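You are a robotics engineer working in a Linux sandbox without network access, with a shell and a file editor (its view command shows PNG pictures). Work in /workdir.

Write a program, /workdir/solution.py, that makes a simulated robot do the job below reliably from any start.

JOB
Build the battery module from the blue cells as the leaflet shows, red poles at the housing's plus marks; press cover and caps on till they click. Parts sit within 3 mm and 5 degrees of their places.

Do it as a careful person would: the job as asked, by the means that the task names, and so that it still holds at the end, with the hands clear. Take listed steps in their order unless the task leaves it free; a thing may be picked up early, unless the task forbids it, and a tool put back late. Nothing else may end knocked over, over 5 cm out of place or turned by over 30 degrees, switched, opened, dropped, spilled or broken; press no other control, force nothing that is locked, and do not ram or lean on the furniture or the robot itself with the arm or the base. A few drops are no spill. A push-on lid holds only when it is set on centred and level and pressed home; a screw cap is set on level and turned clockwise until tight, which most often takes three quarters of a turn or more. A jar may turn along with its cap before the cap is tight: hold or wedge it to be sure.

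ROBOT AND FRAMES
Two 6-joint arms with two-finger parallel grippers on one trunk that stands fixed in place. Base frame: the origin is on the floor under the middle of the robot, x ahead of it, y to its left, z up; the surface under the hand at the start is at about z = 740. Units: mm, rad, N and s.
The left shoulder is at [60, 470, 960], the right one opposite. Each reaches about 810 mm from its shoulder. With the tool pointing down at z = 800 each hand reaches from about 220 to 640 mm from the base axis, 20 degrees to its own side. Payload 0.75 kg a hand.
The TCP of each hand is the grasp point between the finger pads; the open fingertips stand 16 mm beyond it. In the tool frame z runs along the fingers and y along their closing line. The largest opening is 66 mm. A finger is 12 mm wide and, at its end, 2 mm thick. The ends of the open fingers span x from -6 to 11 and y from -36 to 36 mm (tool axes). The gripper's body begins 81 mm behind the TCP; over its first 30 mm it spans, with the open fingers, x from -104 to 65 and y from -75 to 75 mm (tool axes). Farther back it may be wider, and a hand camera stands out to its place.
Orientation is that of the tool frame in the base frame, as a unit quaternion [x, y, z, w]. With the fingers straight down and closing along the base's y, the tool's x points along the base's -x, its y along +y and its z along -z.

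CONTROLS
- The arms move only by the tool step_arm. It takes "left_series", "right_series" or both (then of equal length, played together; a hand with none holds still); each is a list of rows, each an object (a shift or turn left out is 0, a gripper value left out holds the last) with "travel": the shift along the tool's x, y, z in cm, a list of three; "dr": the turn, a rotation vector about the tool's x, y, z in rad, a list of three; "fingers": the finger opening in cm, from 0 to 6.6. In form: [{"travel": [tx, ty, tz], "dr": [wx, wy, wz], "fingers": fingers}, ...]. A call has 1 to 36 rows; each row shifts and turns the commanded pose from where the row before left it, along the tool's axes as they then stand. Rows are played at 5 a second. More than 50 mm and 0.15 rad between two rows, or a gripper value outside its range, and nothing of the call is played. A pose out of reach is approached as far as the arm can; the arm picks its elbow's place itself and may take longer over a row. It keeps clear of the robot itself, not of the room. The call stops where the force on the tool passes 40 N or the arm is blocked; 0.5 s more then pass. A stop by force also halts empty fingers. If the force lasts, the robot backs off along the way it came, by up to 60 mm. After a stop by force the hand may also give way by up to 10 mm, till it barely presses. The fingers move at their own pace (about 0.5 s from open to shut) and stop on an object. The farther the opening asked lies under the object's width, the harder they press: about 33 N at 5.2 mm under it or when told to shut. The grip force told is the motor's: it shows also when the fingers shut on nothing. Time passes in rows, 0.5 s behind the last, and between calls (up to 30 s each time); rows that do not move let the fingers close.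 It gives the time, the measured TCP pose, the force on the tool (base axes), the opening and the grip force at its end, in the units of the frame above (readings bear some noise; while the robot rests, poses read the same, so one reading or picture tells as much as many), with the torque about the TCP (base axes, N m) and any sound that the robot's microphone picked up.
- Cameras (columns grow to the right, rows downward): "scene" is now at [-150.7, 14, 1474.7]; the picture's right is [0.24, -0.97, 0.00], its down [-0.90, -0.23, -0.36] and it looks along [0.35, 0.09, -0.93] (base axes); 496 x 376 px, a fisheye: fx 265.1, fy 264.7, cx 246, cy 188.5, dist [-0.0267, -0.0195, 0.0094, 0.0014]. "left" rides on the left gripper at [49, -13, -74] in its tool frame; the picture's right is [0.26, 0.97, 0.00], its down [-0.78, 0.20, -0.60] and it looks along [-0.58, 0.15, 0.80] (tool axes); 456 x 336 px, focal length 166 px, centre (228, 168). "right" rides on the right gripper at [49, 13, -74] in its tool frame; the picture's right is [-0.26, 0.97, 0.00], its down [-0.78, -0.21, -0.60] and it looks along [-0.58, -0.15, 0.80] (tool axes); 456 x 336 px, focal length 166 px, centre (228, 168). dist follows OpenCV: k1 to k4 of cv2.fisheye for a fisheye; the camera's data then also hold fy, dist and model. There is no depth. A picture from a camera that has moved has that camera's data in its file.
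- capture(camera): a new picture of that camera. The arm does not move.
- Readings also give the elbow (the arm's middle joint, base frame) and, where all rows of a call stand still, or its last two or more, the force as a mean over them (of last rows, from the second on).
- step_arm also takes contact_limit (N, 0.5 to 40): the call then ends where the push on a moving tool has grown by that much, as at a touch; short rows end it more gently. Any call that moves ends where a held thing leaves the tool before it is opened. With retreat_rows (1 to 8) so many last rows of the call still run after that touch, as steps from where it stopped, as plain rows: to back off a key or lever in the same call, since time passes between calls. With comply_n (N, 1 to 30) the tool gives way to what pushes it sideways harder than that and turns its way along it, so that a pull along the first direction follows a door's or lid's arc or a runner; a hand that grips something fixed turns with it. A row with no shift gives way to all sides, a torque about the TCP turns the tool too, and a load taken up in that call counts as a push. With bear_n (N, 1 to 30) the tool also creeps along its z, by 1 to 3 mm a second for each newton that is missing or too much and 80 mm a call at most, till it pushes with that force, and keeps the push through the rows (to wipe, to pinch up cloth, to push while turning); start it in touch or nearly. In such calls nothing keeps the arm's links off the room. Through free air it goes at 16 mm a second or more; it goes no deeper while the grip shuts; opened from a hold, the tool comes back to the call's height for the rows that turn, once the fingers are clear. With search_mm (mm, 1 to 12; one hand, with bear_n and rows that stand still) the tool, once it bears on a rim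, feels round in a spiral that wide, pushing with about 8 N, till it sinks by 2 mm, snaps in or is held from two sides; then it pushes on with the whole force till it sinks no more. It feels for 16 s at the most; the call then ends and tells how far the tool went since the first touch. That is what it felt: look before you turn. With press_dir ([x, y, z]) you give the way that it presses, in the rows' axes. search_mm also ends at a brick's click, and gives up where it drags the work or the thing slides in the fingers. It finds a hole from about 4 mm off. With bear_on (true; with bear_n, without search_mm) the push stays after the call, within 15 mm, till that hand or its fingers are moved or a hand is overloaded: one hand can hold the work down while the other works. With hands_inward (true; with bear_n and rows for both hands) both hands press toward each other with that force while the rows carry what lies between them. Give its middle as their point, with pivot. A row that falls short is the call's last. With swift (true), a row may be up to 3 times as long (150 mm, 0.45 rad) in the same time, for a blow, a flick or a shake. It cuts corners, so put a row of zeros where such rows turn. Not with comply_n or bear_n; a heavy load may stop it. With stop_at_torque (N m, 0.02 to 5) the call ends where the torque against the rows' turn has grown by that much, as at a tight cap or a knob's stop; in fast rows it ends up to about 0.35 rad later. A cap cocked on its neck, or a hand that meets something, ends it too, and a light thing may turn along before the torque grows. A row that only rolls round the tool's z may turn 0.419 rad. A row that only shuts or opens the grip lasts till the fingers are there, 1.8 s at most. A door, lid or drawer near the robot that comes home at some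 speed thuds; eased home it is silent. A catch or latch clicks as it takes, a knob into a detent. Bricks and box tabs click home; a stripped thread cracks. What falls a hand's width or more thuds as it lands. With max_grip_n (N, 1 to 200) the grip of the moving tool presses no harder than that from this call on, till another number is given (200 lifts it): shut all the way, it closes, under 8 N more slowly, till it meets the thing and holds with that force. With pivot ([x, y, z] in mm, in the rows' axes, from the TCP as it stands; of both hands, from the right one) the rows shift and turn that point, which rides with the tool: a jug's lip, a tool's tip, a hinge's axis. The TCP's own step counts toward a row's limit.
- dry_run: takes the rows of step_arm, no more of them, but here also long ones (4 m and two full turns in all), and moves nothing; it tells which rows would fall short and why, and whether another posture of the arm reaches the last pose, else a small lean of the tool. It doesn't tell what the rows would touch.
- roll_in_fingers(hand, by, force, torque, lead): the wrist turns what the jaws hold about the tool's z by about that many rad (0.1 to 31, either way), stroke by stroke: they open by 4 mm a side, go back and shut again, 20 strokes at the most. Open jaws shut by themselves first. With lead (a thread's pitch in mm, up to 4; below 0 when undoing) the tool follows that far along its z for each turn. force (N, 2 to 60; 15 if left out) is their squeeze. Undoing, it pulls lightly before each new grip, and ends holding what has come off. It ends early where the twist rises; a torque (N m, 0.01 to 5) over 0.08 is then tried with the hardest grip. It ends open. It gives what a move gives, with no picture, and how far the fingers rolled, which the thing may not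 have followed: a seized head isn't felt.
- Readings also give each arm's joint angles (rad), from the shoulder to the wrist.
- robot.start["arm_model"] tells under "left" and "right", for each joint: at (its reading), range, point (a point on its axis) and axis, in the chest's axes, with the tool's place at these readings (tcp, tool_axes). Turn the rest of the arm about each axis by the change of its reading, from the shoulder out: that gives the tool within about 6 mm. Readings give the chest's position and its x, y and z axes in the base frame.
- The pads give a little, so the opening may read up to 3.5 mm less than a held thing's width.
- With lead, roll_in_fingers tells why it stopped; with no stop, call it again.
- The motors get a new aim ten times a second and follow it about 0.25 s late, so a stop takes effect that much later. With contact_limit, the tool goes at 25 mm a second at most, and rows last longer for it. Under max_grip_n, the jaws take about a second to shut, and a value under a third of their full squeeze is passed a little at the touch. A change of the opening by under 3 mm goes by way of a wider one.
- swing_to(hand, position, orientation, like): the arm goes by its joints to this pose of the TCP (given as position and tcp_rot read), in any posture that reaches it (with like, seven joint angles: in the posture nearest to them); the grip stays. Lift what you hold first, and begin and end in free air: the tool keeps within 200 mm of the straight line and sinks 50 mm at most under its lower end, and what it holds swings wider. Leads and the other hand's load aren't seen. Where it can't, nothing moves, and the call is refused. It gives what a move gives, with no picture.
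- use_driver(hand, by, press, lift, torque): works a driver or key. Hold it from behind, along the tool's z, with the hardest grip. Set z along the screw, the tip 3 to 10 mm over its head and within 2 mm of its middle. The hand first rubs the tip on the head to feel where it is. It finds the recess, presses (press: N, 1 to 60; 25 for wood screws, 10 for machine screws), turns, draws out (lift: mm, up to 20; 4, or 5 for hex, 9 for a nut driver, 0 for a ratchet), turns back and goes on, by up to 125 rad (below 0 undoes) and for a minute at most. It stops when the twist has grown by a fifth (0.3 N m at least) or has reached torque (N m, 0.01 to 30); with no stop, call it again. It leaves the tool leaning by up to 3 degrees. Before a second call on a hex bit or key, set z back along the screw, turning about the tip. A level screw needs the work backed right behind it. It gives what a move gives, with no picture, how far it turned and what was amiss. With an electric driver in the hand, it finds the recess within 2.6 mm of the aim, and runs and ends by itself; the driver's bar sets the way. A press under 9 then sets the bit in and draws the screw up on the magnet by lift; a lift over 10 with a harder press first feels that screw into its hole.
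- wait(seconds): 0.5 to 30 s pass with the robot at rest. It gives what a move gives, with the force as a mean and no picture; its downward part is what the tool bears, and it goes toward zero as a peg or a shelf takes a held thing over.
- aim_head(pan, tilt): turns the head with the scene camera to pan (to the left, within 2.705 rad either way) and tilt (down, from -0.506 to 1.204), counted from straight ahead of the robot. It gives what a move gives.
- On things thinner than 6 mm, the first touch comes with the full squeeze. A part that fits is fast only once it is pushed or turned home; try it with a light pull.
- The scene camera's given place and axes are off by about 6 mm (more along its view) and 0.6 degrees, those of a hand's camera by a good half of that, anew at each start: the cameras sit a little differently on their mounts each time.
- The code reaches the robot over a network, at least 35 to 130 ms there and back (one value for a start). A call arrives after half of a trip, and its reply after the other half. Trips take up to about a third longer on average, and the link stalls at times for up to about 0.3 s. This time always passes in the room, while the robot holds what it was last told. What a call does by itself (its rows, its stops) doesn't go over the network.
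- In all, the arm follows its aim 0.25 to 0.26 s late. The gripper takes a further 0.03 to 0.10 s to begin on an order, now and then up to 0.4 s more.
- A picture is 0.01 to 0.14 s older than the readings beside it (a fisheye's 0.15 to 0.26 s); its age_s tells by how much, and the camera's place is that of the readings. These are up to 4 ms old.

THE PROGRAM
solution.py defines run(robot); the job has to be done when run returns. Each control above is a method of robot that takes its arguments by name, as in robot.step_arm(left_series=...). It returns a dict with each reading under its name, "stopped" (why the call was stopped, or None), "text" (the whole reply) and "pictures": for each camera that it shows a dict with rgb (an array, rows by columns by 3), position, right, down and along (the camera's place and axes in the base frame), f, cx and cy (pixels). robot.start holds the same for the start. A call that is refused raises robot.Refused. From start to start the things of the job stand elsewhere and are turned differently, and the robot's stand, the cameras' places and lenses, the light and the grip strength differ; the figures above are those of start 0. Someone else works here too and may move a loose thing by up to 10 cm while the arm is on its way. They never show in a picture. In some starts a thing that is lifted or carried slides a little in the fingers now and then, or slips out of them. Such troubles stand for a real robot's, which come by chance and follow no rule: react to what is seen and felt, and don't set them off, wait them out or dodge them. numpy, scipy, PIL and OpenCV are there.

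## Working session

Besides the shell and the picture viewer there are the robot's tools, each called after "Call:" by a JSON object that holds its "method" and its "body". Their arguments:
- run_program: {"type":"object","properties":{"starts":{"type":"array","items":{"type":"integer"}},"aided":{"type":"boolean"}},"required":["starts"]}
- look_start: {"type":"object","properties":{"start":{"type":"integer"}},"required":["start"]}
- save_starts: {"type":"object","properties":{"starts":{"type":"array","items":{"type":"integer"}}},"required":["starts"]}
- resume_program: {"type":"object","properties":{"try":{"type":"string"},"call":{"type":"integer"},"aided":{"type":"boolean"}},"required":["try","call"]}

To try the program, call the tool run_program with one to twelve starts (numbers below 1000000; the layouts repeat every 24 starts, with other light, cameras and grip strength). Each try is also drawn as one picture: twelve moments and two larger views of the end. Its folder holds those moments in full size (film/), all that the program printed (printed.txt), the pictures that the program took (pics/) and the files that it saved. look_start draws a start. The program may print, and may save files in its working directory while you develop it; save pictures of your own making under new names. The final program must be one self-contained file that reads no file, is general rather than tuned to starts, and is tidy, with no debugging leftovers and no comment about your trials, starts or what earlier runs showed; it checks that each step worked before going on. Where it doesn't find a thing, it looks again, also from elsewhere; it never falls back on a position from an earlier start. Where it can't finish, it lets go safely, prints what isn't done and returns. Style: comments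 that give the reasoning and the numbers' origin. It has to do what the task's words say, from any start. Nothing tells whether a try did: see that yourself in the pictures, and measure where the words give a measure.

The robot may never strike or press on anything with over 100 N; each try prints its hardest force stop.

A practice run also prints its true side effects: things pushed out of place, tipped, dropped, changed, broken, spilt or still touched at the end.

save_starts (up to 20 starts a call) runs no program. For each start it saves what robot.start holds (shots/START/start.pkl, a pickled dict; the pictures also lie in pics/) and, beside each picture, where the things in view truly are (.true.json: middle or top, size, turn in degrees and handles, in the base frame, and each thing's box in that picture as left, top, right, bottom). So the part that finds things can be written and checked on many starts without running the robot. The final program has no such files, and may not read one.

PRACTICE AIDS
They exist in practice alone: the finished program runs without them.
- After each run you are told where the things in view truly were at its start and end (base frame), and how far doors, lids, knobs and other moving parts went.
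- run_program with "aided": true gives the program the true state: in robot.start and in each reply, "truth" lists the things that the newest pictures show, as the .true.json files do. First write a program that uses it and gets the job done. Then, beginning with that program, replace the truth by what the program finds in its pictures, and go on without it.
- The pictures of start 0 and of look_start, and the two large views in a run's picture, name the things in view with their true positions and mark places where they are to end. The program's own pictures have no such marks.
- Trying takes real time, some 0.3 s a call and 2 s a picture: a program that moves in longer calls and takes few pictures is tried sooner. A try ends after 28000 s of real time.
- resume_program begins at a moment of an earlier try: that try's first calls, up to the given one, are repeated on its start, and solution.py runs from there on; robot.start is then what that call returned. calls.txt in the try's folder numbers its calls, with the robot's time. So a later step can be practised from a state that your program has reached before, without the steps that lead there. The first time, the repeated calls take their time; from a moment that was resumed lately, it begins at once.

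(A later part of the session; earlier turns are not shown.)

```bash
cd /workdir && cat src/c_pictures.py
```

```text
# ------------------------------------------------------------------------------------------------------------- pictures

class Palette:
    """Tells for one camera how well each pixel fits each paint, from 0 to 255.

    Colours are log(r/g) and log(b/g), which shading leaves alone. The mat serves as the reference for the camera's
    colour cast and exposure. The hues and limits were read off pictures of the parts.
    """
    MAT_COLOUR = np.array([-0.32, -0.12], np.float32)

    def __init__(self):
        self.mat, self.level = self.MAT_COLOUR, np.log(130)

    def follow_mat(self, colours, levels):
        """Moves the reference to the nearest cluster of colours; it stays where the picture shows little mat."""
        last = self.mat
        for width in (0.1, 0.1, 0.08, 0.06, 0.05, 0.04, 0.04):
            weights = np.exp(-0.5 * ((colours - self.mat) ** 2).sum(1) / width ** 2)
            self.mat = (weights @ colours + 50 * last) / (weights.sum() + 50)
        if (weights > 0.2).sum() > 200:
            self.level = np.median(levels[weights > 0.2])

    def fits(self, rgb):
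        logs = np.log(cv2.GaussianBlur(rgb.astype(np.float32), (0, 0), 0.6) + 10)
        colour, level = logs[..., ::2] - logs[..., 1:2], logs.mean(2)
        greenish = ((level > 4) & (colour[..., 0] < self.mat[0] + 0.17))[::3, ::3]
        self.follow_mat(colour[::3, ::3][greenish], level[::3, ::3][greenish])
        colour, level = colour - self.mat + self.MAT_COLOUR, level - self.level
        vivid, hue = np.hypot(colour[..., 0], colour[..., 1]), np.degrees(np.arctan2(colour[..., 1], colour[..., 0]))

        def near(middle, width):
            return ramp(np.abs((hue - middle + 180) % 360 - 180), width + 8, width - 8)

        fits = np.zeros((HOLE,) + level.shape, np.float32)
        fits[MAT] = near(-160, 28) * ramp(vivid, 0.155, 0.26) * ramp(level, -0.95, -0.6)
        fits[BLUE] = near(128, 36) * ramp(vivid, 0.18, 0.38)
        fits[RED] = near(5, 25) * ramp(vivid, 0.1, 0.3)
        fits[COPPER] = near(-45, 28) * ramp(vivid, 0.05, 0.2)
        fits[YELLOW] = near(-82, 22) * ramp(vivid, 0.15, 0.4)
        plain = np.maximum(ramp(vivid, 0.32, 0.18), near(-160, 50)) * (1 - fits[MAT])
        fits[BLACK] = fits[FINGER] = plain * (0.3 + 0.7 * ramp(level, 0, -0.4))          # glare lightens black
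        fits[GREY] = np.maximum(plain * ramp(level, -0.9, -0.45), 0.3 * fits[MAT])       # metal mirrors the mat
        fits[WHITE] = plain * ramp(level, -0.15, 0.2)
        fits[COPPER] = np.maximum(fits[COPPER], 0.6 * plain * ramp(level, 0.35, 0.55))   # glints are white
        fits[PRINT], fits[UNKNOWN] = 1 - fits[MAT], 0.8
        return (fits * 255).astype(np.uint8)


class Picture:
    def __init__(self, camera, data, palette, reply):
        self.camera, self.rgb = camera, data["rgb"]
        self.size = np.array(self.rgb.shape[1::-1])
        self.focal = np.array([data["f"], data.get("fy", data["f"])], np.float32)
        self.centre = np.array([data["cx"], data["cy"]], np.float32) - 0.5
        self.bend = np.r_[data["dist"][::-1], 1].astype(np.float32) if data.get("model") == "fisheye" else None
        axes = np.array([data["right"], data["down"], data["along"]]).T
        self.pose = self.told = frame(Rotation.from_matrix(axes).as_matrix(), data["position"])
        self.fits = palette.fits(self.rgb)
        if camera in SIDES:
            self.joints, self.gap = read_joints(reply, camera), reply[camera + "_finger_gap"]

    def project(self, points):
        """Pixels for points in the camera's axes."""
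        if self.bend is None:
            return points[..., :2] / np.maximum(points[..., 2:], 1) * self.focal + self.centre
        aside = np.hypot(points[..., :1], points[..., 1:2]) + 1e-6
        angle = np.arctan2(aside, points[..., 2:])
        return points[..., :2] / aside * angle * np.polyval(self.bend, angle ** 2) * self.focal + self.centre

    def rays(self, pixels):
        flat = (pixels - self.centre) / self.focal
        if self.bend is None:
            return unit(np.c_[flat, np.ones(len(flat))])
        angle = radius = np.linalg.norm(flat, axis=1, keepdims=True) + 1e-9
        for _ in range(6):
            angle = radius / np.polyval(self.bend, angle ** 2)
        return np.c_[flat / radius * np.sin(angle), np.cos(angle)]

    def inside(self, pixels, border=0):
        return ((pixels >= border) & (pixels <= self.size - 1 - border)).all(-1)

    def fit(self, paints, pixels):
        column, row = np.moveaxis(np.clip(pixels + 0.5, 0, self.size - 1).astype(int), -1, 0)
        return self.fits[paints, row, column] / 255

    def outline(self, scene, index):
        """Points on the visible edges of one shape of the scene, about 3 px apart, with the paints on both sides."""
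        shape, pose = scene[index]
        ends = apply(pose, shape.edges.reshape(-1, 3)).reshape(-1, 2, 3)
        ends = ends[(ends[..., 2] > 10).all(1)]
        lengths = np.linalg.norm(np.diff(self.project(ends), axis=1)[:, 0], axis=1)
        total = np.round(np.cumsum(np.minimum(lengths / 3, 60))).astype(int)
        counts = np.diff(total, prepend=0)
        edge = np.repeat(np.arange(len(ends)), counts)
        share = (np.arange(len(edge)) - (total - counts)[edge] + 0.5) / counts[edge]
        run = ends[edge, 1] - ends[edge, 0]
        points = ends[edge, 0] + share[:, None] * run
        seen = self.inside(self.project(points), 4)
        seen[seen] = cast(scene, unit(points[seen]))[0] > np.linalg.norm(points[seen], axis=1) - 0.3
        points, run = points[seen], run[seen]
        pixels = self.project(points)
        across = unit(self.project(points + 1e-3 * run) - pixels)[:, ::-1] * (-1, 1)
        # An edge can be measured only where no other one runs within 1.8 px of it.
        probes = pixels + np.multiply.outer((-1.8, -0.3, 0.3, 1.8), across)
        _, paint, normal = cast(scene, self.rays(probes.reshape(-1, 2)))
        paint, normal = paint.reshape(4, -1), normal.reshape(4, -1, 3)
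        flat = (normal[1:] * normal[:-1]).sum(2)
        crease = (flat[0] > 0.9) & (flat[1] < 0.7) & (flat[2] > 0.9)
        keep = (paint[0] == paint[1]) & (paint[2] == paint[3]) & ((paint[1] != paint[2]) | crease)
        if shape not in FINGERS:
            keep &= (paint != FINGER).all(0)
        return apply(inv(pose), points[keep]), across[keep], paint[1:3, keep]

    def find_edges(self, pixels, across, paints, reach):
        """How far across each expected edge the picture's own edge lies, and how much that can be trusted."""
        steps = np.arange(-reach - 2, reach + 2.1, 0.5)
        line = pixels[:, None] + steps[:, None] * across[:, None]
        beside = (across[:, None, ::-1] * (1, -1))
        colours = sum(cv2.remap(self.rgb, (line + k * beside).astype(np.float32), None, cv2.INTER_LINEAR,
                                borderMode=cv2.BORDER_REPLICATE).astype(np.float32) for k in (-1, 0, 1))
        colours = 16 * np.sqrt(colours / 3 + 6)         # the root evens out the grain between dark and bright
        slope = np.linalg.norm(colours[:, 3:] - colours[:, :-3], axis=2)
        before, here, after = slope[:, :-2], slope[:, 1:-1], slope[:, 2:]
        places = steps[1:-4] + 0.75
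        sides = [0.15 + self.fit(paint[:, None], pixels[:, None] + (places + out)[:, None] * across[:, None])
                 for paint, out in zip(paints, both(2))]
        match = np.minimum(sides[0] * sides[1], 1) * ((here >= after) & (here > before))
        best = np.arange(len(pixels)), (np.sqrt(here) * match * np.exp(-0.5 * (places / reach) ** 2)).argmax(1)
        peak = 0.25 * (before - after)[best] / np.minimum((before - 2 * here + after)[best], -1e-6)
        return places[best[1]] + np.clip(peak, -0.5, 0.5), ramp(here[best], 6, 31) * match[best]

    def edge_equations(self, pose, outline, reach):
        """Normal equations for the twist that brings an outline onto the picture's edges, and the share that matches."""
        points, across, paints = outline
        seen = apply(pose, points)
        pixels = self.project(seen)
        offset, trust = self.find_edges(pixels, across, paints, reach)
        pull = np.stack([((self.project(seen + 0.1 * axis) - pixels) * across).sum(1) / 0.1
                         for axis in pose[:3, :3].T], 1)
        rows = np.c_[pull, np.cross(points, pull)]
        weights = trust / (1 + (3 * offset / reach) ** 2)
        return rows.T @ (rows * weights[:, None]), rows.T @ (weights * offset), np.mean((trust > 0.2) * (abs(offset) < 1))


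class Backdrop:
    """A picture with the known things drawn into it, against which guesses at one more thing are scored.

    A guess gains where it covers pixels of its own paint that nothing known accounts for, and loses where it covers
    pixels of another paint. Pixels hidden behind a known thing count for nothing.
    """

    def __init__(self, picture, scene, around=None):
        self.picture, self.view = picture, inv(picture.pose)
        low, high = np.zeros(2, int), picture.size
        if around is not None:
            middle, radius = around
            pixels = picture.project(apply(self.view, middle + radius * grid(both(1), both(1), both(1))))
            low = np.clip(pixels.min(0), 0, picture.size - 4).astype(int)
            high = np.clip(pixels.max(0), low + 4, picture.size).astype(int)
        self.stride = 1 if np.prod(high - low) < 15000 else 2
        self.low, self.size = low, (high - low) // self.stride * self.stride
        self.rays = picture.rays(grid(*[np.arange(a, a + n, self.stride) + (self.stride - 1) / 2
                                        for a, n in zip(self.low[::-1], self.size[::-1])])[:, ::-1])
        self.fits = picture.fits[:, low[1]:low[1] + self.size[1], low[0]:low[0] + self.size[0]].reshape(HOLE, -1)
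        self.coarse_depth, self.coarse_paint = np.full(len(self.rays), np.inf), np.zeros(len(self.rays), np.uint8)
        self.draw(scene)

    def draw(self, scene):
        def image(values):
            return values.reshape(self.size[::-1] // self.stride).repeat(self.stride, 0).repeat(self.stride, 1)

        def widened(mask):      # known things may be drawn 2 px off
            return cv2.dilate(image(mask).astype(np.uint8), np.ones((5, 5))).ravel()

        depth, paint, _ = cast(scene, self.rays)
        front = depth < self.coarse_depth
        self.coarse_depth[front], self.coarse_paint[front] = depth[front], paint[front]
        self.depth = np.where(widened(self.coarse_paint == FINGER), 0, image(self.coarse_depth).ravel())
        self.known = np.max([self.fits[p] * widened(self.coarse_paint == p) for p in np.unique(self.coarse_paint)], 0)

    def gain(self, points, paints):
        """For points in the camera's axes: what their paints gain there (-1 to 1), and pixels per mm2, 0 if hidden."""
        distance = np.sqrt(np.einsum("...k,...k", points, points))
        pixels = self.picture.project(points) + (0.5 - self.low).astype(np.float32)
        column, row = pixels[..., 0], pixels[..., 1]
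        inside = (column >= 0) & (column < self.size[0]) & (row >= 0) & (row < self.size[1]) & (points[..., 2] > 15)
        index = np.where(inside, np.floor(row) * np.float32(self.size[0]) + column, 0).astype(int)
        index = np.minimum(index, len(self.known) - 1)
        fit = self.fits[paints, index].astype(np.float32)
        gain = (fit - np.maximum(self.known[index], 255 - fit)) / 255
        depth = np.maximum(points[..., 2], 15) if self.picture.bend is None else distance
        return gain, (inside & (distance < self.depth[index] + 4)) * self.picture.focal[0] ** 2 * distance / depth ** 3

    def exact_score(self, kind, pose):
        """Like score for one pose, but pixel by pixel, so that small details count as well.

        A third number tells how much of the area is forfeit because the part's paint goes on all round it.
        """
        depth, paint, _ = cast([(kind.shape, self.view @ pose)], self.rays)
        hit = np.isfinite(depth)
        gain, density = self.gain(self.rays[hit] * depth[hit, None], paint[hit])
        away = cv2.distanceTransform((~hit).reshape(self.size[::-1] // self.stride).astype(np.uint8), cv2.DIST_L2, 3)
        ring = np.abs(away.ravel() - 4.5 / self.stride) < 2 / self.stride
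        spill = self.gain(self.rays[ring] * 20, kind.paint)[0].clip(0).sum() / (ring.sum() + 1)
        seen = (density > 0) * self.stride ** 2
        if kind is CELL:        # cells stand in front of each other, and half of a cell is as grey as the tray
            return np.array([2 * gain @ seen, seen.sum(), 0])
        return np.array([gain @ seen, seen.sum(), spill * seen.sum()])

    def score(self, shape, poses):
        """The gain and the visible area, both in pixels, for each pose of the shape."""
        poses = (self.view @ poses).astype(np.float32)
        points = apply(poses, shape.spots.astype(np.float32))
        eyes = inv(poses)[:, :3, 3]
        facing = (eyes @ shape.normals.T - (shape.spots * shape.normals).sum(1)).astype(np.float32)
        guess, spot = np.nonzero((facing > 0) & shape.in_view[((eyes - shape.middle) @ OUTLOOKS.T).argmax(1)])
        points = points[guess, spot]
        gain, density = self.gain(points, shape.spot_paints[spot])
        area = density * facing[guess, spot] / np.sqrt(np.einsum("nk,nk->n", points, points)) * shape.spot_area
        return np.array([np.bincount(guess, gain * area, len(poses)), np.bincount(guess, area, len(poses))])


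def climb(shape, backdrops, poses, steps, rng, rounds=10):
    """Random hill climbing from several poses at once, with shrinking steps and ever fewer survivors.

    Steps are taken in the base's axes about the shape's middle. Returns the best pose, its gain and its area.
    """
    def score(guesses):
        return sum(backdrop.score(shape, guesses.reshape(-1, 4, 4)) for backdrop in backdrops)

    brood = 24
    for survivors, scale in zip(np.geomspace(12, 1.5, rounds).astype(int), np.geomspace(1, 0.12, rounds)):
        poses = poses[np.argsort(-score(poses)[0])[:survivors]]
        middles = shift(apply(poses, shape.middle[None])[:, 0])
        tries = rng.normal(size=(len(poses), brood, 6)) * steps * scale
        tries[:, 0] = 0
        guesses = middles[:, None] @ twist(tries.reshape(-1, 6)).reshape(-1, brood, 4, 4) @ (inv(middles) @ poses)[:, None]
        best = np.argsort(-score(guesses)[0].reshape(-1, brood), axis=1)[:, :4, None]
        poses = middles @ twist(np.array([0.45, 0.25, 0.18, 0.12]) @ np.take_along_axis(tries, best, 1)) @ inv(middles) @ poses
    gains, areas = score(poses)
    return poses[gains.argmax()], gains.max(), areas[gains.argmax()]
```

```bash
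cd /workdir && cat src/d_world.py
```

```text
# ---------------------------------------------------------------------------------------------------- what is known where

MOUNTS = {side: shift((48.6, -sign * 12.85, -73.8)) @ turn(Z, sign * 165.165 * DEG) @ turn(Y, 36.63 * DEG)
          @ turn(Z, -np.pi / 2) for side, sign in zip(SIDES, (1, -1))}      # the hand cameras as the task gives them

# An arm's 24 errors: the zero of each joint, the place of its base, a lasting twist of the tool, and a drifting one for
# whatever changes with posture and load. Their sizes were measured by comparing readings with pictures.
DRIFT = spread(0.7, 0.15)
ARM_DOUBT = np.r_[np.array([1.2, 0.6, 0.6, 3, 3, 4]) * DEG, spread((5, 5, 2.5), 0.35), spread((1, 1, 2), 0.35), DRIFT]
CAMERA_DOUBT = {"left": ARM_DOUBT, "right": ARM_DOUBT, "scene": spread((5, 5, 9), 0.6)}
CAMERA_SLOTS = {"left": np.arange(24), "right": np.arange(24, 48), "scene": np.arange(48, 54)}
MOST_THINGS = 24

# How the work station is furnished, seen from the housing (x, y, degrees). The pictures refine these places.
NEIGHBOURS = ((TRAY, -305, -20, 0), (RACK, 300, 95, 0), (BIN, 440, 360, 2), (CLIPBOARD, -520, 360, 86))


@dataclass(eq=False)
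class Thing:
    kind: Kind
    pose: np.ndarray            # in the base frame; while held, in the tool's
    slots: np.ndarray           # its rows in the filter
    hand: str = None
    built_in: bool = False

    @property
    def middle(self):
        return apply(self.pose, self.kind.shape.middle[None])[0]


class Relief:
    """The height of everything on the table, on a 1 mm grid."""
    CORNER, SIZE = np.array([100, -800]), np.array([900, 1600])
    RADII = np.array([0, 2, 4, 8, 16, 32], np.uint8)

    def __init__(self, things):
        self.heights = np.zeros(self.SIZE, np.uint8)
        for thing in things:
            shape = thing.kind.shape
            for corners, planes in zip(shape.solids, shape.planes):
                self.add_solid(apply(thing.pose, corners), planes @ inv(thing.pose))
        self.widened = None

    def add_solid(self, corners, planes):
        low = np.clip(np.floor(corners[:, :2].min(0)).astype(int) - self.CORNER, 0, self.SIZE - 1)
        high = np.clip(np.ceil(corners[:, :2].max(0)).astype(int) - self.CORNER + 1, low + 1, self.SIZE)
        patch = self.heights[low[0]:high[0], low[1]:high[1]]
        mask = np.zeros_like(patch)
        outline = cv2.convexHull(np.round(corners[:, :2] - self.CORNER - low)[:, ::-1].astype(np.int32))
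        cv2.fillConvexPoly(mask, outline, 1)
        x, y = np.ogrid[low[0]:high[0], low[1]:high[1]]
        top = np.full(patch.shape, corners[:, 2].max())
        for a, b, c, d in planes[planes[:, 2] > 0.25]:
            top = np.minimum(top, -(a * (x + self.CORNER[0]) + b * (y + self.CORNER[1]) + d) / c)
        np.maximum(patch, np.clip(top - TABLE + 0.5, 0, 255).astype(np.uint8) * mask, out=patch)

    def cells(self, points):
        index = np.clip(points[..., :2] + (0.5 - self.CORNER), 0, self.SIZE - 1).astype(int)
        return index[..., 0], index[..., 1]

    def height(self, points):
        return TABLE + self.heights[self.cells(points)]

    def around(self, points):
        """The greatest height within each of RADII."""
        if self.widened is None:
            self.widened = np.stack([cv2.dilate(self.heights, cv2.getStructuringElement(
                cv2.MORPH_ELLIPSE if radius < 10 else cv2.MORPH_RECT, (2 * radius + 1,) * 2))
                for radius in self.RADII.tolist()], -1)
        return self.widened[self.cells(points)]

    def clearance(self, points):
        """About how far each point is from anything, up to 32 mm; below 0 inside."""
        above = (points[..., 2:] - TABLE).astype(np.float32) - self.around(points)
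        return np.minimum(above, self.RADII).max(-1)


class World:
    """The things on the table and the errors of arms and cameras, with their joint covariance."""

    def __init__(self):
        self.things, self.mat = [], None
        self.mounts = dict(MOUNTS)
        self.errors = {camera: np.zeros(len(slots)) for camera, slots in CAMERA_SLOTS.items()}
        self.seen_at = {side: np.zeros(6) for side in SIDES}
        self.covariance = np.zeros((54 + 6 * MOST_THINGS,) * 2)
        self.rng = np.random.default_rng(0)
        self.doubt_cameras()

    # ---- bookkeeping

    def reset(self, slots, doubt):
        self.covariance[slots], self.covariance[:, slots] = 0, 0
        self.covariance[slots, slots] = doubt ** 2

    def doubt_cameras(self, share=1):
        for camera, slots in CAMERA_SLOTS.items():
            self.reset(slots, CAMERA_DOUBT[camera] * (share if camera in SIDES else 1))

    def doubt(self, thing, doubt, afresh=True):
        """Sets or widens the uncertainty of a thing; doubt is about its middle, in the axes its pose is given in."""
        if afresh:
            self.reset(thing.slots, np.zeros(6))
        carry = adjoint(inv(thing.pose) @ shift(thing.middle)) * doubt
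        self.covariance[np.ix_(thing.slots, thing.slots)] += carry @ carry.T

    def doubt_loose(self, thing):
        """The uncertainty of a thing just found. One that lies flat on the mat has its height and tilt from the mat."""
        flat = (thing.kind in FIXTURES or thing.kind not in (CELL, CARRIER) and thing.pose[2, 2] > 0.99999
                and abs(thing.pose[2, 3] - TABLE) < 0.1)
        self.doubt(thing, spread((6, 6, 0.2), (0.1, 0.1, 6)) if flat else spread(4, 5))

    def add(self, kind, pose):
        taken = {thing.slots[0] for thing in self.things}
        first = next(slot for slot in range(54, len(self.covariance), 6) if slot not in taken)
        thing = Thing(kind, pose, np.arange(first, first + 6))
        self.things.append(thing)
        self.doubt_loose(thing)
        return thing

    def tie(self, thing, base, pose, doubt):
        """An update of the filter from knowing that a thing rests on another one at about this pose."""
        rows = np.zeros((6, len(self.covariance)))
        rows[:, thing.slots], rows[:, base.slots] = np.eye(6), -adjoint(inv(thing.pose) @ base.pose)
        gain = self.covariance @ rows.T @ np.linalg.inv(rows @ self.covariance @ rows.T + np.diag(doubt ** 2))
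        self.covariance -= gain @ rows @ self.covariance
        self.correct(gain @ untwist(inv(thing.pose) @ pose))

    def correct(self, change):
        for camera, slots in CAMERA_SLOTS.items():
            self.errors[camera] = self.errors[camera] + change[slots]
        for thing in self.things:
            thing.pose = thing.pose @ twist(change[thing.slots])

    @property
    def housing(self):
        return self.things[0]

    def all_of(self, kind):
        return [thing for thing in self.things if thing.kind is kind]

    def relief(self, *without):
        return Relief([thing for thing in self.things if not thing.hand and thing not in without])

    # ---- the arms as they truly are

    def ends(self, side):
        errors = self.errors[side]
        return shift(SHOULDER[side]) @ twist(errors[6:12]), twist(errors[12:18] + errors[18:])

    def tool(self, side, joints):
        base, tip = self.ends(side)
        return base @ chain(joints + self.errors[side][:6])[-1] @ tip

    def joints(self, side, tool):
        """What the joints have to read for the tool truly to be at these poses."""
        base, tip = self.ends(side)
        joints = solve_joints(inv(base) @ tool @ inv(tip)) - self.errors[side][:6]
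        return (joints + np.pi) % (2 * np.pi) - np.pi

    def place_camera(self, picture):
        """Updates the picture's pose. Returns how its errors move the camera, as twists in the camera's axes."""
        side = picture.camera
        if side == "scene":
            picture.pose = picture.told @ twist(self.errors[side])
            return np.eye(6)
        tool = self.tool(side, picture.joints)
        picture.pose = tool @ self.mounts[side]
        return adjoint(inv(self.mounts[side])) @ np.c_[
            jacobian(picture.joints + self.errors[side][:6]), adjoint(inv(tool) @ self.ends(side)[0]), np.eye(6), np.eye(6)]

    # ---- fitting to pictures

    def seen_from(self, picture, thing):
        return inv(self.mounts[thing.hand] if thing.hand else picture.pose) @ thing.pose

    def scene(self, picture, things=None):
        """The things, the mat and the camera's own fingers, posed as the camera sees them."""
        scene = [(thing.kind.shape, self.seen_from(picture, thing))
                 for thing in (self.things if things is None else things)]
        scene.append((self.mat, inv(picture.pose)))
        return scene + (self.fingers(picture) if picture.camera in SIDES else [])

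    def fingers(self, picture):
        return [(shape, inv(self.mounts[picture.camera]) @ shift(sign * picture.gap / 2 * Y))
                for shape, sign in zip(FINGERS, both(1))]

    def backdrop(self, picture, without=None, around=None):
        return Backdrop(picture, self.scene(picture, [thing for thing in self.things if thing is not without]), around)

    def fit_mount(self, pictures):
        """Finds where a hand camera sits from the outline of its fingers: a grid search, then an edge fit."""
        mount = self.mounts[pictures[0].camera] = self.mounts[pictures[0].camera].copy()

        def blades():
            for picture in pictures:
                scene = self.fingers(picture)
                for index, (_, pose) in enumerate(scene):
                    points, across, paints = picture.outline(scene, index)
                    tip = (paints[0] != paints[1]) & (points[:, 2] > -15)
                    yield picture, pose, (points[tip], across[tip], paints[:, tip])

        offsets, contrast = grid(np.arange(-9, 10), np.arange(-9, 10), np.arange(-12, 13, 2)), 0
        for picture, pose, (points, across, paints) in blades():
            light = cv2.GaussianBlur(np.log(picture.rgb.max(2) + np.float32(20)), (0, 0), 1.2)
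            outward = 1.5 * across * np.where(paints[0] == FINGER, 1, -1)[:, None]
            pixels = picture.project(apply(pose, points) - (offsets @ mount[:3, :3])[:, None])
            outer, inner = (cv2.remap(light, (pixels + step).astype(np.float32), None, cv2.INTER_LINEAR)
                            for step in (outward, -outward))
            contrast = contrast + np.clip(outer - inner, -0.3, 0.4).sum(1)
        mount[:3, 3] += offsets[contrast.argmax()]
        for reach in (3, 2, 2):
            equations = [picture.edge_equations(pose, outline, reach) for picture, pose, outline in blades()]
            mount[:3, 3] -= np.linalg.solve(sum(e[0] for e in equations)[:3, :3], sum(e[1] for e in equations)[:3])

    def aim_roughly(self, picture, covariance):
        """The twist of the camera, drawn from its covariance, under which the known things' paints fit best."""
        rays = picture.rays(grid(np.arange(1, picture.size[0], 3), np.arange(1, picture.size[1], 3)))
        depth, paint, _ = cast(self.scene(picture), rays)
        paints = paint.reshape(-1, len(range(1, picture.size[1], 3))).astype(np.uint8)
        fingers = cv2.resize((paints.T == FINGER).astype(np.float32), tuple(picture.size))
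        border = cv2.morphologyEx(np.where(np.isin(paints, (UNKNOWN, FINGER)), MAT, paints), cv2.MORPH_GRADIENT,
                                  np.ones((5, 5))).ravel() > 0
        chosen = self.rng.permutation(np.flatnonzero(border & ~np.isin(paint, (UNKNOWN, FINGER))))[:900]
        if len(chosen) < 100:
            return np.zeros(6)
        points, paint = rays[chosen] * depth[chosen, None], paint[chosen]
        best, root = np.zeros((1, 6)), np.linalg.cholesky(covariance)
        for count, scale, blur in ((2500, 1.4, 4), (600, 0.4, 3), (600, 0.25, 2), (400, 0.12, 1), (400, 0.06, 1)):
            soft = np.array([cv2.GaussianBlur(fit * (1 - fingers) + 140 * fingers, (0, 0), blur) for fit in picture.fits])
            steps = np.r_[best, np.resize(best, (count, 6)) + scale * self.rng.normal(size=(count, 6)) @ root.T]
            pixels = picture.project(apply(inv(twist(steps)).astype(np.float32), points.astype(np.float32)))
            column, row = np.moveaxis(np.clip(pixels + 0.5, 0, picture.size - 1).astype(int), -1, 0)
            score = np.where(picture.inside(pixels), soft[paint, row, column], 140).mean(1)
            best = steps[np.argsort(0.1 * (np.linalg.solve(root, steps.T) ** 2).sum(0) - score)[:12]]
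        return best[0]

    def drift(self, picture):
        """The drifting error fades into a new one as the joints move, over about 1 rad."""
        side = picture.camera
        kept = 0.98 * np.exp(-np.linalg.norm(picture.joints - self.seen_at[side]))
        slots, self.seen_at[side] = CAMERA_SLOTS[side][18:], picture.joints
        self.errors[side][18:] *= kept
        self.covariance[slots] *= kept
        self.covariance[:, slots] *= kept
        self.covariance[slots, slots] += (1 - kept ** 2) * DRIFT ** 2

    def observe(self, picture, without=()):
        """One update of the filter: the edges of all known things are drawn onto those of the picture.

        Returns for each thing in view the share of its edges that the picture bears out.
        """
        camera, own = picture.camera, CAMERA_SLOTS[picture.camera]
        if camera in SIDES:
            self.drift(picture)
        things = [thing for thing in self.things if thing not in without]
        errors, poses = self.errors[camera], [thing.pose for thing in things]
        change, prior = np.zeros(len(self.covariance)), self.covariance
        moves = self.place_camera(picture)
        vague = moves @ prior[np.ix_(own, own)] @ moves.T
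        if camera in SIDES and np.sqrt(np.trace(vague[3:, 3:])) > 0.8 * DEG:
            change[own] = prior[np.ix_(own, own)] @ moves.T @ np.linalg.solve(vague, self.aim_roughly(picture, vague))
        # Neighbouring edge points err alike, and the shapes are not exact: no single picture pins a thing down better
        # than to 0.15 mm and 0.15 degrees.
        floor = np.diag(spread(0.15, 0.15) ** -2)
        for turn_number, reach in enumerate((5, 4, 3, 2, 2)):
            self.errors[camera] = errors + change[own]
            for thing, pose in zip(things, poses):
                thing.pose = pose @ twist(change[thing.slots])
            moves = self.place_camera(picture)
            scene = self.scene(picture, things)
            if turn_number in (0, 2):
                outlines = [picture.outline(scene, index) for index in range(len(things))]
            weight, pull, agreement = np.zeros_like(prior), np.zeros_like(change), {}
            for thing, (_, pose), outline in zip(things, scene, outlines):
                if len(outline[0]) < 8:
                    continue
                matrix, vector, agreement[thing] = picture.edge_equations(pose, outline, reach)
                if reach < 4 and agreement[thing] < 0.25:
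                    continue
                soften = floor @ np.linalg.inv(floor + matrix)
                rows = np.zeros((6, len(prior)))
                rows[:, thing.slots] = np.eye(6)
                if not thing.hand:
                    rows[:, own] = -adjoint(inv(pose)) @ moves
                weight += rows.T @ soften @ matrix @ rows
                pull += rows.T @ soften @ vector
            posterior = np.linalg.solve(np.eye(len(prior)) + prior @ weight, prior)
            change = posterior @ (pull + weight @ change)
        self.covariance = (posterior + posterior.T) / 2
        self.errors[camera] = errors
        for thing, pose in zip(things, poses):
            thing.pose = pose
        self.correct(change)
        self.place_camera(picture)
        return agreement

    # ---- finding things

    def find_mat(self, picture):
        """Outlines the mat in a scene picture."""
        places = grid(np.arange(100, 1000, 4), np.arange(-800, 800, 4), [TABLE])
        pixels = picture.project(apply(inv(picture.pose), places))
        bare = ((picture.fit(MAT, pixels) > 0.5) & picture.inside(pixels)).reshape(225, 400).astype(np.uint8)
        wide = cv2.morphologyEx(bare, cv2.MORPH_OPEN, np.ones((5, 5))).ravel() > 0
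        if wide.sum() < 5000:
            raise Setback("the mat is not in view")
        outline = cv2.approxPolyDP(cv2.convexHull(places[wide, :2].astype(np.float32)), 8, True)[:, 0]
        self.mat = Shape([(np.array([(x, y, z) for x, y in outline for z in (TABLE - 5, TABLE - 0.3)]), MAT)])

    def on_mat(self, points, border=0):
        sides = self.mat.planes[0][np.abs(self.mat.planes[0][:, 2]) < 0.5]
        return (points[..., :2] @ sides[:, :2].T + sides[:, 3] < -border).all(-1)

    def best_pose(self, kind, backdrops, place, rests, support):
        """Tries a kind of thing near a place, lying in each given way. Returns the pose, its gain and its area."""
        shape, count = kind.shape, 240
        jitter = np.r_[np.ones(2) * (3 + 0.2 * shape.radius), 0]
        found = []
        for rest in rests:
            seeds = kind.resting(rest, (*place[:2], support) + jitter * self.rng.normal(size=(count, 3)),
                                 np.linspace(0, 2 * np.pi, count))
            found.append(climb(shape, backdrops, seeds, np.r_[0.6 * jitter, 0, 0, 12 * DEG], self.rng,
                               10 if len(rests) == 1 else 6))
        return max(found, key=lambda result: result[1])

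    def polish(self, kind, backdrops, pose, gain, area):
        """Lets a part tilt and rise as well, and tries the poses that look almost the same. Returns the best."""
        shape = kind.shape
        if not kind.lookalikes:
            free = climb(shape, backdrops, pose[None].repeat(4, 0), spread(3, 10), self.rng)
            return free[0] if free[1] > gain + 0.25 * area else pose
        pose = climb(shape, backdrops, pose[None].repeat(12, 0), spread(5, 9), self.rng)[0]
        poses = [climb(shape, backdrops, (pose @ change)[None].repeat(3, 0), spread(2, 3), self.rng, 5)[0]
                 for change in kind.lookalikes]
        return max(poses, key=lambda pose: sum(backdrop.exact_score(kind, pose)[0] for backdrop in backdrops))

    def find(self, kind, backdrops, near=None, unusual=False):
        """Looks in the pictures for one more thing of a kind, and adds it to the world and the backdrops.

        Places are ranked by how much of the kind's paint all pictures show there; the best few are tried in full.
        """
        relief = self.relief()
        xs, ys = np.arange(180, 790, 4), np.arange(-660, 680, 4)
        if near is not None:
            xs, ys = (np.arange(c - near[1], c + near[1], 3) for c in near[0][:2])
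        places = grid(xs, ys, [0])
        support = relief.height(places) if kind in SMALL else np.full(len(places), TABLE)
        size = min(kind.shape.radius / 4, 16) / (xs[1] - xs[0])
        votes = []
        for level in {CELL: (14, 50), HOUSING: (30,)}.get(kind, (np.clip(kind.shape.middle[2], 4, 12),)):
            places[:, 2] = support + level
            gains = weights = 0
            for backdrop in backdrops:
                gain, density = backdrop.gain(apply(backdrop.view, places).astype(np.float32), kind.paint)
                gains, weights = gains + np.maximum(gain, -0.3) * np.sqrt(density), weights + np.sqrt(density)
            vote = (gains / (weights + 0.3 + 0.03 * len(backdrops))).reshape(len(xs), len(ys))
            # Paint that goes on beyond the size of the part belongs to something else.
            votes.append(cv2.GaussianBlur(vote, (0, 0), size) - cv2.GaussianBlur(vote, (0, 0), 4 * size).clip(0))
        possible = self.on_mat(places, -10)
        if kind in SMALL:       # the next work station's things begin about 600 mm from the housing
            possible &= np.abs(places[:, 1] - self.housing.middle[1]) < 560
        if kind in SMALL and near is None:      # the housing's marks and clamps would pass for small parts
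            possible &= (np.abs(apply(inv(self.housing.pose), places)[:, :2]) > (135, 50)).any(1)
        votes = np.where(possible, np.max(votes, 0).ravel(), -1)
        best, reach = None, 0.7 * kind.shape.radius + 8
        for _ in range(5):
            place = places[votes.argmax()]
            if votes.max() < -0.12:
                break
            votes[np.linalg.norm(places - place, axis=1) < reach] = -1
            sights = np.array([backdrop.gain(apply(backdrop.view, place + 10 * Z[None]), kind.paint)[1][0]
                               for backdrop in backdrops])
            views = [backdrops[index] for index in np.argsort(-sights)[:6] if sights[index] > 0]
            if not views:
                continue
            floor = relief.height(place + grid(*[(-4, 0, 4)] * 2, [0])).min() if kind in SMALL else TABLE
            found = self.best_pose(kind, views, place, kind.rests if unusual else kind.rests[:kind.usual], floor)
            pose = found[0] if kind in FIXTURES else self.polish(kind, views, *found)
            gain, area, forfeit = sum(backdrop.exact_score(kind, pose) for backdrop in views)
            quality = (gain - 2 * forfeit) / (area + 20 + 6 * len(backdrops))
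            if best is None or quality > best[0]:
                best = quality, pose
            if quality > (0.5 if kind.count > 1 else 0.75):
                break
        if best is None or best[0] < 0.1:
            return None
        thing = self.add(kind, best[1])
        for backdrop in backdrops:
            backdrop.draw([(kind.shape, backdrop.view @ thing.pose)])
        return thing

    def presence(self, thing, pictures):
        """How well the pictures bear out that the thing is where it is believed to be, from -1 to 1."""
        shape, gain, area = thing.kind.shape, 0, 20
        for picture in pictures:
            pose = picture.pose @ self.seen_from(picture, thing)
            backdrop = self.backdrop(picture, thing, (apply(pose, shape.middle[None])[0], shape.radius))
            gain, area = backdrop.exact_score(thing.kind, pose)[:2] + (gain, area)
        return gain / area

    def reacquire(self, thing, picture, steps):
        """Edges pull a thing in only from about 3 mm away; if its paints fit much better farther off, it goes there."""
        kind, pose = thing.kind, picture.pose @ self.seen_from(picture, thing)
        backdrop = self.backdrop(picture, thing, (apply(pose, kind.shape.middle[None])[0], kind.shape.radius + 4 * steps[0]))
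        found = climb(kind.shape, [backdrop], pose[None].repeat(8, 0), steps, self.rng, 8)[0]
        before, area, _ = backdrop.exact_score(kind, pose)
        guesses = [found @ change for change in kind.lookalikes] or [found]
        gains = [backdrop.exact_score(kind, guess)[0] for guess in guesses]
        if max(gains) > before + 0.3 * area + 20:
            thing.pose = thing.pose @ inv(pose) @ guesses[np.argmax(gains)]
            self.doubt(thing, spread(3, 5))

    def find_station(self, picture):
        """Finds mat and housing in a scene picture, then the fixtures that stand round the housing."""
        self.find_mat(picture)
        backdrop = self.backdrop(picture)
        housing = self.find(HOUSING, [backdrop])
        if not housing:
            raise Setback("the housing is not in view")
        if housing.pose[0, 1] < 0:      # its marks are too small to tell from here; they face the worker's side
            housing.pose = housing.pose @ turn(Z, np.pi)
        for _ in range(3):
            housing.pose = climb(HOUSING.shape, [self.backdrop(picture, housing)], housing.pose[None].repeat(12, 0),
                                 spread((8, 8, 0), (0, 0, 5)), self.rng)[0]
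        self.observe(picture)
        for kind, x, y, yaw in NEIGHBOURS:
            self.add(kind, housing.pose @ shift((x, y, -6)) @ turn(Z, yaw * DEG))
        doubt = spread((45, 45, 0), (0, 0, 10))
        seeds = housing.pose @ shift((20, 290, -6)) @ twist(doubt * self.rng.normal(size=(400, 6)))
        self.add(LEAFLET, climb(LEAFLET.shape, [self.backdrop(picture)], seeds, doubt / 2, self.rng)[0])
        self.observe(picture)

    def find_parts(self, pictures, kinds, **how):
        """Looks in the pictures for all parts of these kinds that are still missing."""
        for picture in pictures:
            self.place_camera(picture)
        backdrops = [self.backdrop(picture) for picture in pictures]
        for kind in kinds:
            while self.missing(kind) and self.find(kind, backdrops, **how):
                pass

    def missing(self, kind):
        return len(self.all_of(kind)) < kind.count

    def weed_out(self, things, pictures):
        """Forgets those of the things that the pictures don't bear out."""
        for picture in pictures:
            self.place_camera(picture)
        for thing in things:
            if thing.kind in PARTS and self.presence(thing, pictures) < 0.4:
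                self.things.remove(thing)

    def take_stock(self, pictures):
        """From a first round of pictures: the cameras' mounts, the arms' errors and the parts.

        The large parts sharpen the cameras' poses, which in turn brings out the small ones.
        """
        for side in SIDES:
            self.fit_mount([picture for picture in pictures if picture.camera == side][:5])
        for kinds in ((CELL, CARRIER, COVER), PARTS, ()):
            for picture in pictures:
                self.observe(picture)
            self.weed_out(self.things.copy(), pictures)
            if not kinds:
                break
            self.find_parts(pictures, kinds)
            # The same pictures are about to be used again; what they told before must not count twice.
            self.doubt_cameras(1 / 3)
            for thing in self.things:
                self.doubt_loose(thing)
```

```bash
cd /workdir && cat src/e_plans.py dev/tail.py dev/head.py dev/tr.sh dev/all.sh
```

```text
# ------------------------------------------------------------------------------------------------------------- planning

TIP = np.array([3.5, 0, 16.3])      # midway between the fingertips, in the tool's axes
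HOVER = 45.0                        # a grasp is looked at from this far above, and a part is lifted as far
HOPELESS = 100.0                    # costs from here on mean that it can't be done
STOP_COST = 3.0                     # what putting a part down on the way is worth avoiding

BODY = np.vstack([grid(both(17), np.linspace(-75, 75, 7), (-78, -100)),          # the bar that the fingers slide on
                  grid((45, 63), both(24), (-79, -100)),                         # the two cameras
                  grid((-45, -72, -95, -118), both(22), (-92, -137)),
                  disc(0, 0, 36, (-135, -170, -200, -235), 6)])                 # the wrist


def hand_points(*gaps):
    """Points on the outside of the hand with the fingers at these gaps; the fingers taper toward their tips."""
    back, across, outer, sign, gap = grid((0, 4, 8, 13, 19, 26, 34, 44, 56, 70), (-1, 0, 1), (0, 1), both(1), gaps).T
    thickness = np.where(outer, np.minimum(2.5 + 0.44 * back, 24), 0.1 * back)
    fingers = np.c_[TIP[0] + across * np.minimum(5.5 + 0.38 * back, 29), sign * (gap / 2 + thickness), TIP[2] - back]
    return np.vstack([fingers, BODY]).astype(np.float32)


@dataclass(eq=False)
class Grasps:
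    """Grasps of one width. Rough ones hold a part well enough to move it on the mat, but not to build it in."""
    poses: np.ndarray           # of the tool, in the part's axes
    costs: np.ndarray
    width: float
    opening: float
    rough: bool = False

    def only(self, chosen):
        return replace(self, poses=self.poses[chosen], costs=self.costs[chosen])


def pinches(tips, yaws, leans, width, opening, cost=0.0, rolls=(0,), rough=False):
    """Grasps with the fingertips at given points of the part, the hand leaning about the closing line.

    A leaning or rolled hand dips one corner of its fingertips, so it is set higher by as much.
    """
    index, yaw, lean, roll = grid(range(len(tips)), yaws, np.union1d(leans, np.negative(leans)), rolls).T
    tips = np.array(tips, float)[index.astype(int)]
    tips[:, 2] += 5 * np.abs(np.sin(lean * DEG)) + width / 2 * np.abs(np.sin(roll * DEG))
    poses = shift(tips) @ turn(Z, yaw * DEG) @ turn(X, roll * DEG) @ turn(Y, lean * DEG) @ DOWN @ shift(-TIP)
    return Grasps(poses, cost + (lean / 40) ** 2 + (tips[:, 0] / 50) ** 2 + (roll / 12) ** 2, width, opening, rough)


LEANS = (0, 12, 22, 30, 38, 45, 55, 65)
ROLLS = (-27, -20, -10, 0, 10, 20, 27)
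STRAP_GRASPS = [pinches([(0, 0, 1.5)], (0, 180), LEANS, 12.8, 22),
                pinches([(0, 0, 3.5)], (90, 270), LEANS, 8.6, 15, 0.7),
                pinches([(0, 0, 3.5)], range(0, 360, 10), range(0, 70, 5), 14, 21, 3, ROLLS, True)]
CAP_GRASPS = [pinches([(0, 0, 6)], range(0, 360, 20), LEANS[::2], 15.5, 26),
              pinches([(0, 0, 7)], range(0, 360, 10), range(0, 70, 5), 15.5, 24, 3, ROLLS, True)]
SKEW = np.add.outer((0, 180), (-14, -7, 0, 7, 14)).ravel()
GRASPS = {CELL: [pinches([(0, 0, 71)], (0, 180), LEANS + (75,), 56, 66),
                 pinches([(-5, 0, 79), (5, 0, 79)], (0, 180), LEANS, 56, 66, 1.5),
                 pinches([(0, 0, 71)], (90, 270), LEANS, 25, 36, 0.5),
                 pinches(grid([0], [0], (25, 45, 65)), SKEW, range(0, 180, 10), 57, 66, 3, (-14, -7, 0, 7, 14), True)],
          CARRIER: [pinches(grid((-60, -30, 0, 30, 60), [0], [0.8]), (0, 180), LEANS[:4], 58.4, 66),
                    pinches(grid(range(-90, 91, 15), [0], [0.8]), SKEW, LEANS[:6], 59, 66, 3, rough=True)],
          COVER: [pinches(grid((-50, -25, 0, 25, 50), [0], [4]), (0, 180), LEANS[:5], 58.2, 66),
                  pinches(grid(range(-60, 61, 15), [0], [4]), SKEW, LEANS[:6], 59, 66, 3, (-7, 0, 7), True)],
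          COPPER_STRAP: STRAP_GRASPS, SILVER_STRAP: STRAP_GRASPS, RED_CAP: CAP_GRASPS, BLACK_CAP: CAP_GRASPS}


def effort(world, relief, side, grasps, poses, lift=HOVER):
    """The cost of holding a part by each grasp (rows) at each pose (columns), with room to rise from there."""
    tools = (poses @ grasps.poses[:, None]).reshape(-1, 4, 4)
    hard = np.maximum(strain(world.joints(side, tools)), strain(world.joints(side, shift(lift * Z) @ tools)))
    hard += 10 * ramp(np.abs(tools[:, 2, 1]), 0.4, 1)       # one finger much above the other can't pass the part
    points = hand_points(grasps.width, grasps.opening)
    wanted = 5 + 0.15 * (TIP[2] - points[:, 2])             # the hand's place is known best at the fingertips
    worst, mean = np.ones((2, len(tools)))
    reached = np.flatnonzero(hard < 1.3)
    for batch in np.array_split(reached, len(reached) // 1000 + 1):
        room = relief.clearance(apply(tools[batch].astype(np.float32), points))
        tight = np.clip((wanted - room) / (wanted + 1), 0, 2)
        worst[batch], mean[batch] = tight.max(1), (tight ** 2).mean(1)
    beyond = np.maximum(hard, worst)
    costs = 2 * hard ** 2 + 8 * worst ** 6 + 10 * mean + HOPELESS * beyond * (beyond >= 1)
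    return costs.reshape(len(grasps.poses), len(poses)) + grasps.costs[:, None] / 2


def free_places(world, relief, kind, count):
    """Random poses in which a part could be put down on the mat with 8 mm to spare all round."""
    rests = kind.rests[:3 if kind is CELL else 1]
    housing = world.housing.middle
    places = world.rng.uniform((200, housing[1] - 450, TABLE), (650, housing[1] + 450, TABLE), (count, 3))
    poses = np.concatenate([kind.resting(rest, part, world.rng.uniform(0, 2 * np.pi, len(part))) for rest, part
                            in zip(rests, np.split(places, [count // 2, count * 3 // 4][:len(rests) - 1]))])
    spots = apply(poses, kind.shape.spots[::6])
    return poses[(world.on_mat(spots, 12) & (relief.around(spots)[..., 3] == 0)).all(1)]


@dataclass
class Leg:
    """One pick and one place; without a stop the part goes to its place in the module."""
    cost: float
    part: Thing
    side: str
    grasp: Grasps
    stop: np.ndarray = None


def plan(world, parts, goals, lift, later=None):
    """The first leg of the cheapest way to bring one of the parts to one of the goals, with stops on the mat.

    With later, the relief as it will be when the part's turn comes, the leg only takes it to a better place to wait.
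    """
    holds = [(side, grasps) for side in SIDES for grasps in GRASPS[parts[0].kind]]

    def table(relief, poses, rise=HOVER):
        return np.vstack([effort(world, relief, side, grasps, poses, rise) for side, grasps in holds])

    picks = []
    for part in parts:
        relief = world.relief(part)
        spots = apply(part.pose, part.kind.shape.spots)
        picks.append(table(relief, part.pose[None])[:, 0] + 30 * np.mean(relief.height(spots) > spots[:, 2].max() + 1))
    # Of the many rough grasps only the few that suit the pick best are followed up.
    picks, first, kept = np.array(picks), 0, []
    for index, (side, grasps) in enumerate(holds):
        best = np.argsort(picks[:, first:first + len(grasps.poses)].min(0))[:8 if grasps.rough else None]
        holds[index], kept, first = (side, grasps.only(best)), kept + list(first + best), first + len(grasps.poses)
    picks, rows = picks[:, kept], [(side, grasps.only([k])) for side, grasps in holds for k in range(len(grasps.poses))]
    relief = world.relief() if len(parts) > 1 else relief
    home = table(relief, goals, lift).min(1) + [HOPELESS * grasp.rough for _, grasp in rows]
    onward, via = home + (10 * HOPELESS if later else 0), [None] * len(rows)
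    for count, enough in ((1500, STOP_COST + 4), (6000, HOPELESS)):
        if (picks + onward).min() < enough:
            break
        stops = free_places(world, later or relief, parts[0].kind, count)
        at_stop = table(later or relief, stops)
        for _ in range(3):
            through = at_stop + (at_stop + np.minimum(home, onward)[:, None]).min(0) + STOP_COST
            for row in np.flatnonzero(through.min(1, initial=np.inf) < onward):
                onward[row], via[row] = through[row].min(), stops[through[row].argmin()]
    costs = picks + onward
    index, row = np.unravel_index(costs.argmin(), costs.shape)
    return Leg(costs.min(), parts[index], *rows[row], via[row])


def route(world, side, start, end, points):
    """Joint angles from one posture to another. Both ends are raised until the points on the tool pass freely."""
    relief = world.relief()

    def raised(joints):
        """The tool straight above, leaning outward as far as the arm's reach demands."""
        tool = world.tool(side, joints)
        axis = unit(np.cross(tool[:3, 3] - SHOULDER[side], Z))
        postures = [joints]
        for height in (40, 80, 130, 190):
            options = world.joints(side, shift(tool[:3, 3] + height * Z) @ turn(axis, np.arange(0, 50, 4) * DEG)
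                                   @ frame(tool[:3, :3]))
            usable = (strain(options) < 0.9) & (np.abs(options - postures[-1]).max(1) < 1.2)
            if usable.any():
                postures.append(options[usable.argmax()])
        return postures

    def through(postures):
        return np.vstack([postures[0]] + [np.linspace(a, b, int(np.abs(b - a).max() / 0.04) + 2)[1:]
                                          for a, b in zip(postures, postures[1:])])

    def cost(path):
        room = relief.clearance(apply(world.tool(side, path).astype(np.float32), points)).min(1)
        return 0.02 * len(path) + (ramp(room, 30, 0) ** 2).sum() + 20 * (room < 0).sum()

    up, down = raised(start), raised(end)
    return min((through(up[:a + 1] + down[b::-1]) for a in range(len(up)) for b in range(len(down))), key=cost)


# ---- dev only
import time, pickle, os, re
np.set_printoptions(precision=1, suppress=True, linewidth=200)
_log = open('trace.txt', 'w', buffering=1); _print = print; _n = [0]; _job = [None]; _truth = [[]]; _calls = [0]; _H = [None]
_NAME = {'blue cell': CELL, 'module housing': HOUSING, 'busbar carrier': CARRIER, 'copper strap': COPPER_STRAP, 'silver strap': SILVER_STRAP, 'busbar cover': COVER, 'red pole cap': RED_CAP, 'black pole cap': BLACK_CAP}
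def print(*a):
    _print(*a, file=_log)
    if not str(a[0]).startswith('Setback'): _print(*a)
def _t(*a): _print(*a, file=_log)
def note(*a):
    def f(x):
        if isinstance(x, Leg): return f"{x.part.kind.name} {x.part.middle.round()} up{x.part.pose[2,2]:.2f} {x.side} cost {x.cost:.1f} stop {None if x.stop is None else x.stop[:2,3].round()} rough {x.grasp.rough} w{x.grasp.width} lean {np.degrees(np.arccos(-(x.part.pose@x.grasp.poses[0])[2,2])):.0f}"
        return f'{x:.2f}' if isinstance(x, float) else x
    _t('' if a[0].isupper() else '  ', *map(f, a))
def _wrap(cls, name, after):
    f = getattr(cls, name)
    def g(self, *a, **k):
        r = f(self, *a, **k); after(self, r, *a, **k); return r
    setattr(cls, name, g)
class _Robot:
    def __init__(s, r): s.r = r; s.start = r.start; s.Refused = r.Refused
    def __getattr__(s, name):
        def g(**k):
            r = getattr(s.r, name)(**k); _calls[0] += 1
            if name == 'capture':
                _truth[0] = r.get('truth', []); s.data = r['pictures'][k['camera']]
                for t in _truth[0]:
                    if t['name'] == 'module housing': _H[0] = t
            return r
        return g
def _call(s, r, rows, **o):
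    o = {k: v for k, v in o.items() if k != 'press_dir'}
    extra = [k + ':' + str(v) for k, v in s.reply.items() if k not in _keys and k not in ('truth', 'stopped', 'text', 'pictures') and 'allow a turn' not in k and 'mean force' not in k]
    _t(f"    call#{_calls[0]} t{s.reply['time_s']:.0f} {s.side[0]} n{len(rows)} {o or ''} gap{s.gap:.1f} F{np.round(s.reply[s.side+'_ft_force']).astype(int)} {r or ''} {extra or ''}")
    if o and _text[0] < 3: _text[0] += 1; _t('TEXT', s.reply['text'].replace('\n', ' | '))
_text = [0]
_wrap(Arm, 'call', _call)
def _play(s, r, path, pace, *a, **k):
    e = s.tool[:3, 3] - s.world.tool(s.side, path[-1])[:3, 3]
    _t(f"      miss {e.round(1)} q {(s.miss*1e3).round(1)} way {s.way.round(1)} fr {s.friction.round(1)} at {s.joints.round(3).tolist()} aim {s.aim.round(4).tolist()}")
_wrap(Arm, 'play', _play)
def _overlay(w, p, k=2):
    im = cv2.resize(p.rgb, None, fx=k, fy=k, interpolation=cv2.INTER_CUBIC); sc = w.scene(p)
    for i in range(len(w.things)):
        for u in p.project(apply(sc[i][1], p.outline(sc, i)[0])): cv2.circle(im, tuple(np.round(((u+.5)*k-.5)*4).astype(int)), 3, (255, 255, 0), -1, cv2.LINE_AA, 2)
    return im
def _state(w):
    return dict(things=[(t.kind.name, t.pose, t.slots, t.hand, t.built_in) for t in w.things], errors=dict(w.errors), mounts=dict(w.mounts), seen_at=dict(w.seen_at), cov=w.covariance.copy(), mat=w.mat.solids[0])
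_obs = World.observe
def _observe(s, p, *a, **k):
    r = _obs(s, p, *a, **k); s.last = p, r; return r
World.observe = _observe
def _true(w, part, tool=None):
    c = [t for t in _truth[0] if _NAME.get(t['name']) is part.kind]
    if not c or not _H[0]: return ''
    pose = part.pose if tool is None else tool @ part.pose
    m = apply(inv(w.housing.pose) @ pose, part.kind.shape.middle[None])[0]
    H = shift((*_H[0]['centre'][:2], 746)) @ turn(Z, _H[0]['yaw'] * DEG)
    q = apply(inv(H), np.array([t['centre'] for t in c], float)); i = np.linalg.norm(q - m, axis=1).argmin()
    return f"true {q[i].round(1)} yaw {(c[i]['yaw']-_H[0]['yaw']+90)%180-90:.0f} tilt {c[i]['tilt']} err {(m-q[i]).round(1)}"
_lk = Job.look
def _look(s, arm, part, *a, **k):
    w = s.world; st = _state(w); before = part.pose; pal = (arm.palette.mat, arm.palette.level); _n[0] += 1
    r = _lk(s, arm, part, *a, **k); p, ag = w.last
    d = untwist(inv(before) @ part.pose); data = dict(s.robot.data); data['rgb'] = cv2.imencode('.png', data['rgb'])[1]
    pickle.dump(dict(st, part=w.things.index(part), side=arm.side, data=data, palette=pal, truth=_truth[0], H=_H[0], reply={k: v for k, v in arm.reply.items() if k not in ('truth', 'pictures', 'text')}), open(f'snap{_n[0]:03d}.pkl', 'wb'))
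    _t(f"    look#{_n[0]} {part.kind.name} held={bool(part.hand)} ok={r} pres {w.presence(part,[p]):.2f} agree {ag.get(part,-1):.2f} d {d[:3].round(1)} {(d[3:]/DEG).round(1)} {_true(w, part, arm.tool if part.hand else None)}")
    cv2.imwrite(f'look{_n[0]:03d}.jpg', _overlay(w, p)[..., ::-1], [cv2.IMWRITE_JPEG_QUALITY, 85])
    return r
Job.look = _look
def _survey(s, r):
    pickle.dump(_state(s.world), open('survey.pkl', 'wb'))
    _t('SURVEY', [(k.name[:6], len(s.world.all_of(k))) for k in PARTS if len(s.world.all_of(k)) != k.count], s.world.things[0].middle.round(), 'cpu %.0f' % time.process_time())
_wrap(Job, 'survey', _survey)
def _search(s, r, kind, spot=None):
    _t('SEARCHED', kind.name, spot, '->', [(t.middle.round().tolist(), round(t.pose[2, 2], 2)) for t in s.world.all_of(kind) if not t.built_in], 'missing' * s.world.missing(kind), _true(s.world, s.world.things[-1]))
_wrap(Job, 'search', _search)
_run = run
def run(robot):
    global _keys
    _keys = set(robot.start)
    try: _run(_Robot(robot))
    except Exception:
        import traceback; _t(traceback.format_exc()); raise
    finally: _t('END cpu %.0f calls %d' % (time.process_time(), _calls[0]))
import os; os.environ["OMP_NUM_THREADS"]=os.environ["OPENBLAS_NUM_THREADS"]="1"
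#!/bin/bash
# tr.sh dir [pattern] : trace without calls
grep -v -E "^      miss|^    call" /workdir/runs/$1/trace.txt | cut -c1-${2:-200}
#!/bin/bash
# all.sh script : runs script on both halves of the layouts
cd /workdir; cat src/*.py > dev/sol.py; cd dev; export OMP_NUM_THREADS=1
python3 $1 "range(48,60)" > /tmp/o1 2>&1 & python3 $1 "range(60,72)" > /tmp/o2 2>&1; wait; cat /tmp/o1 /tmp/o2 | cut -c1-${2:-120}
```

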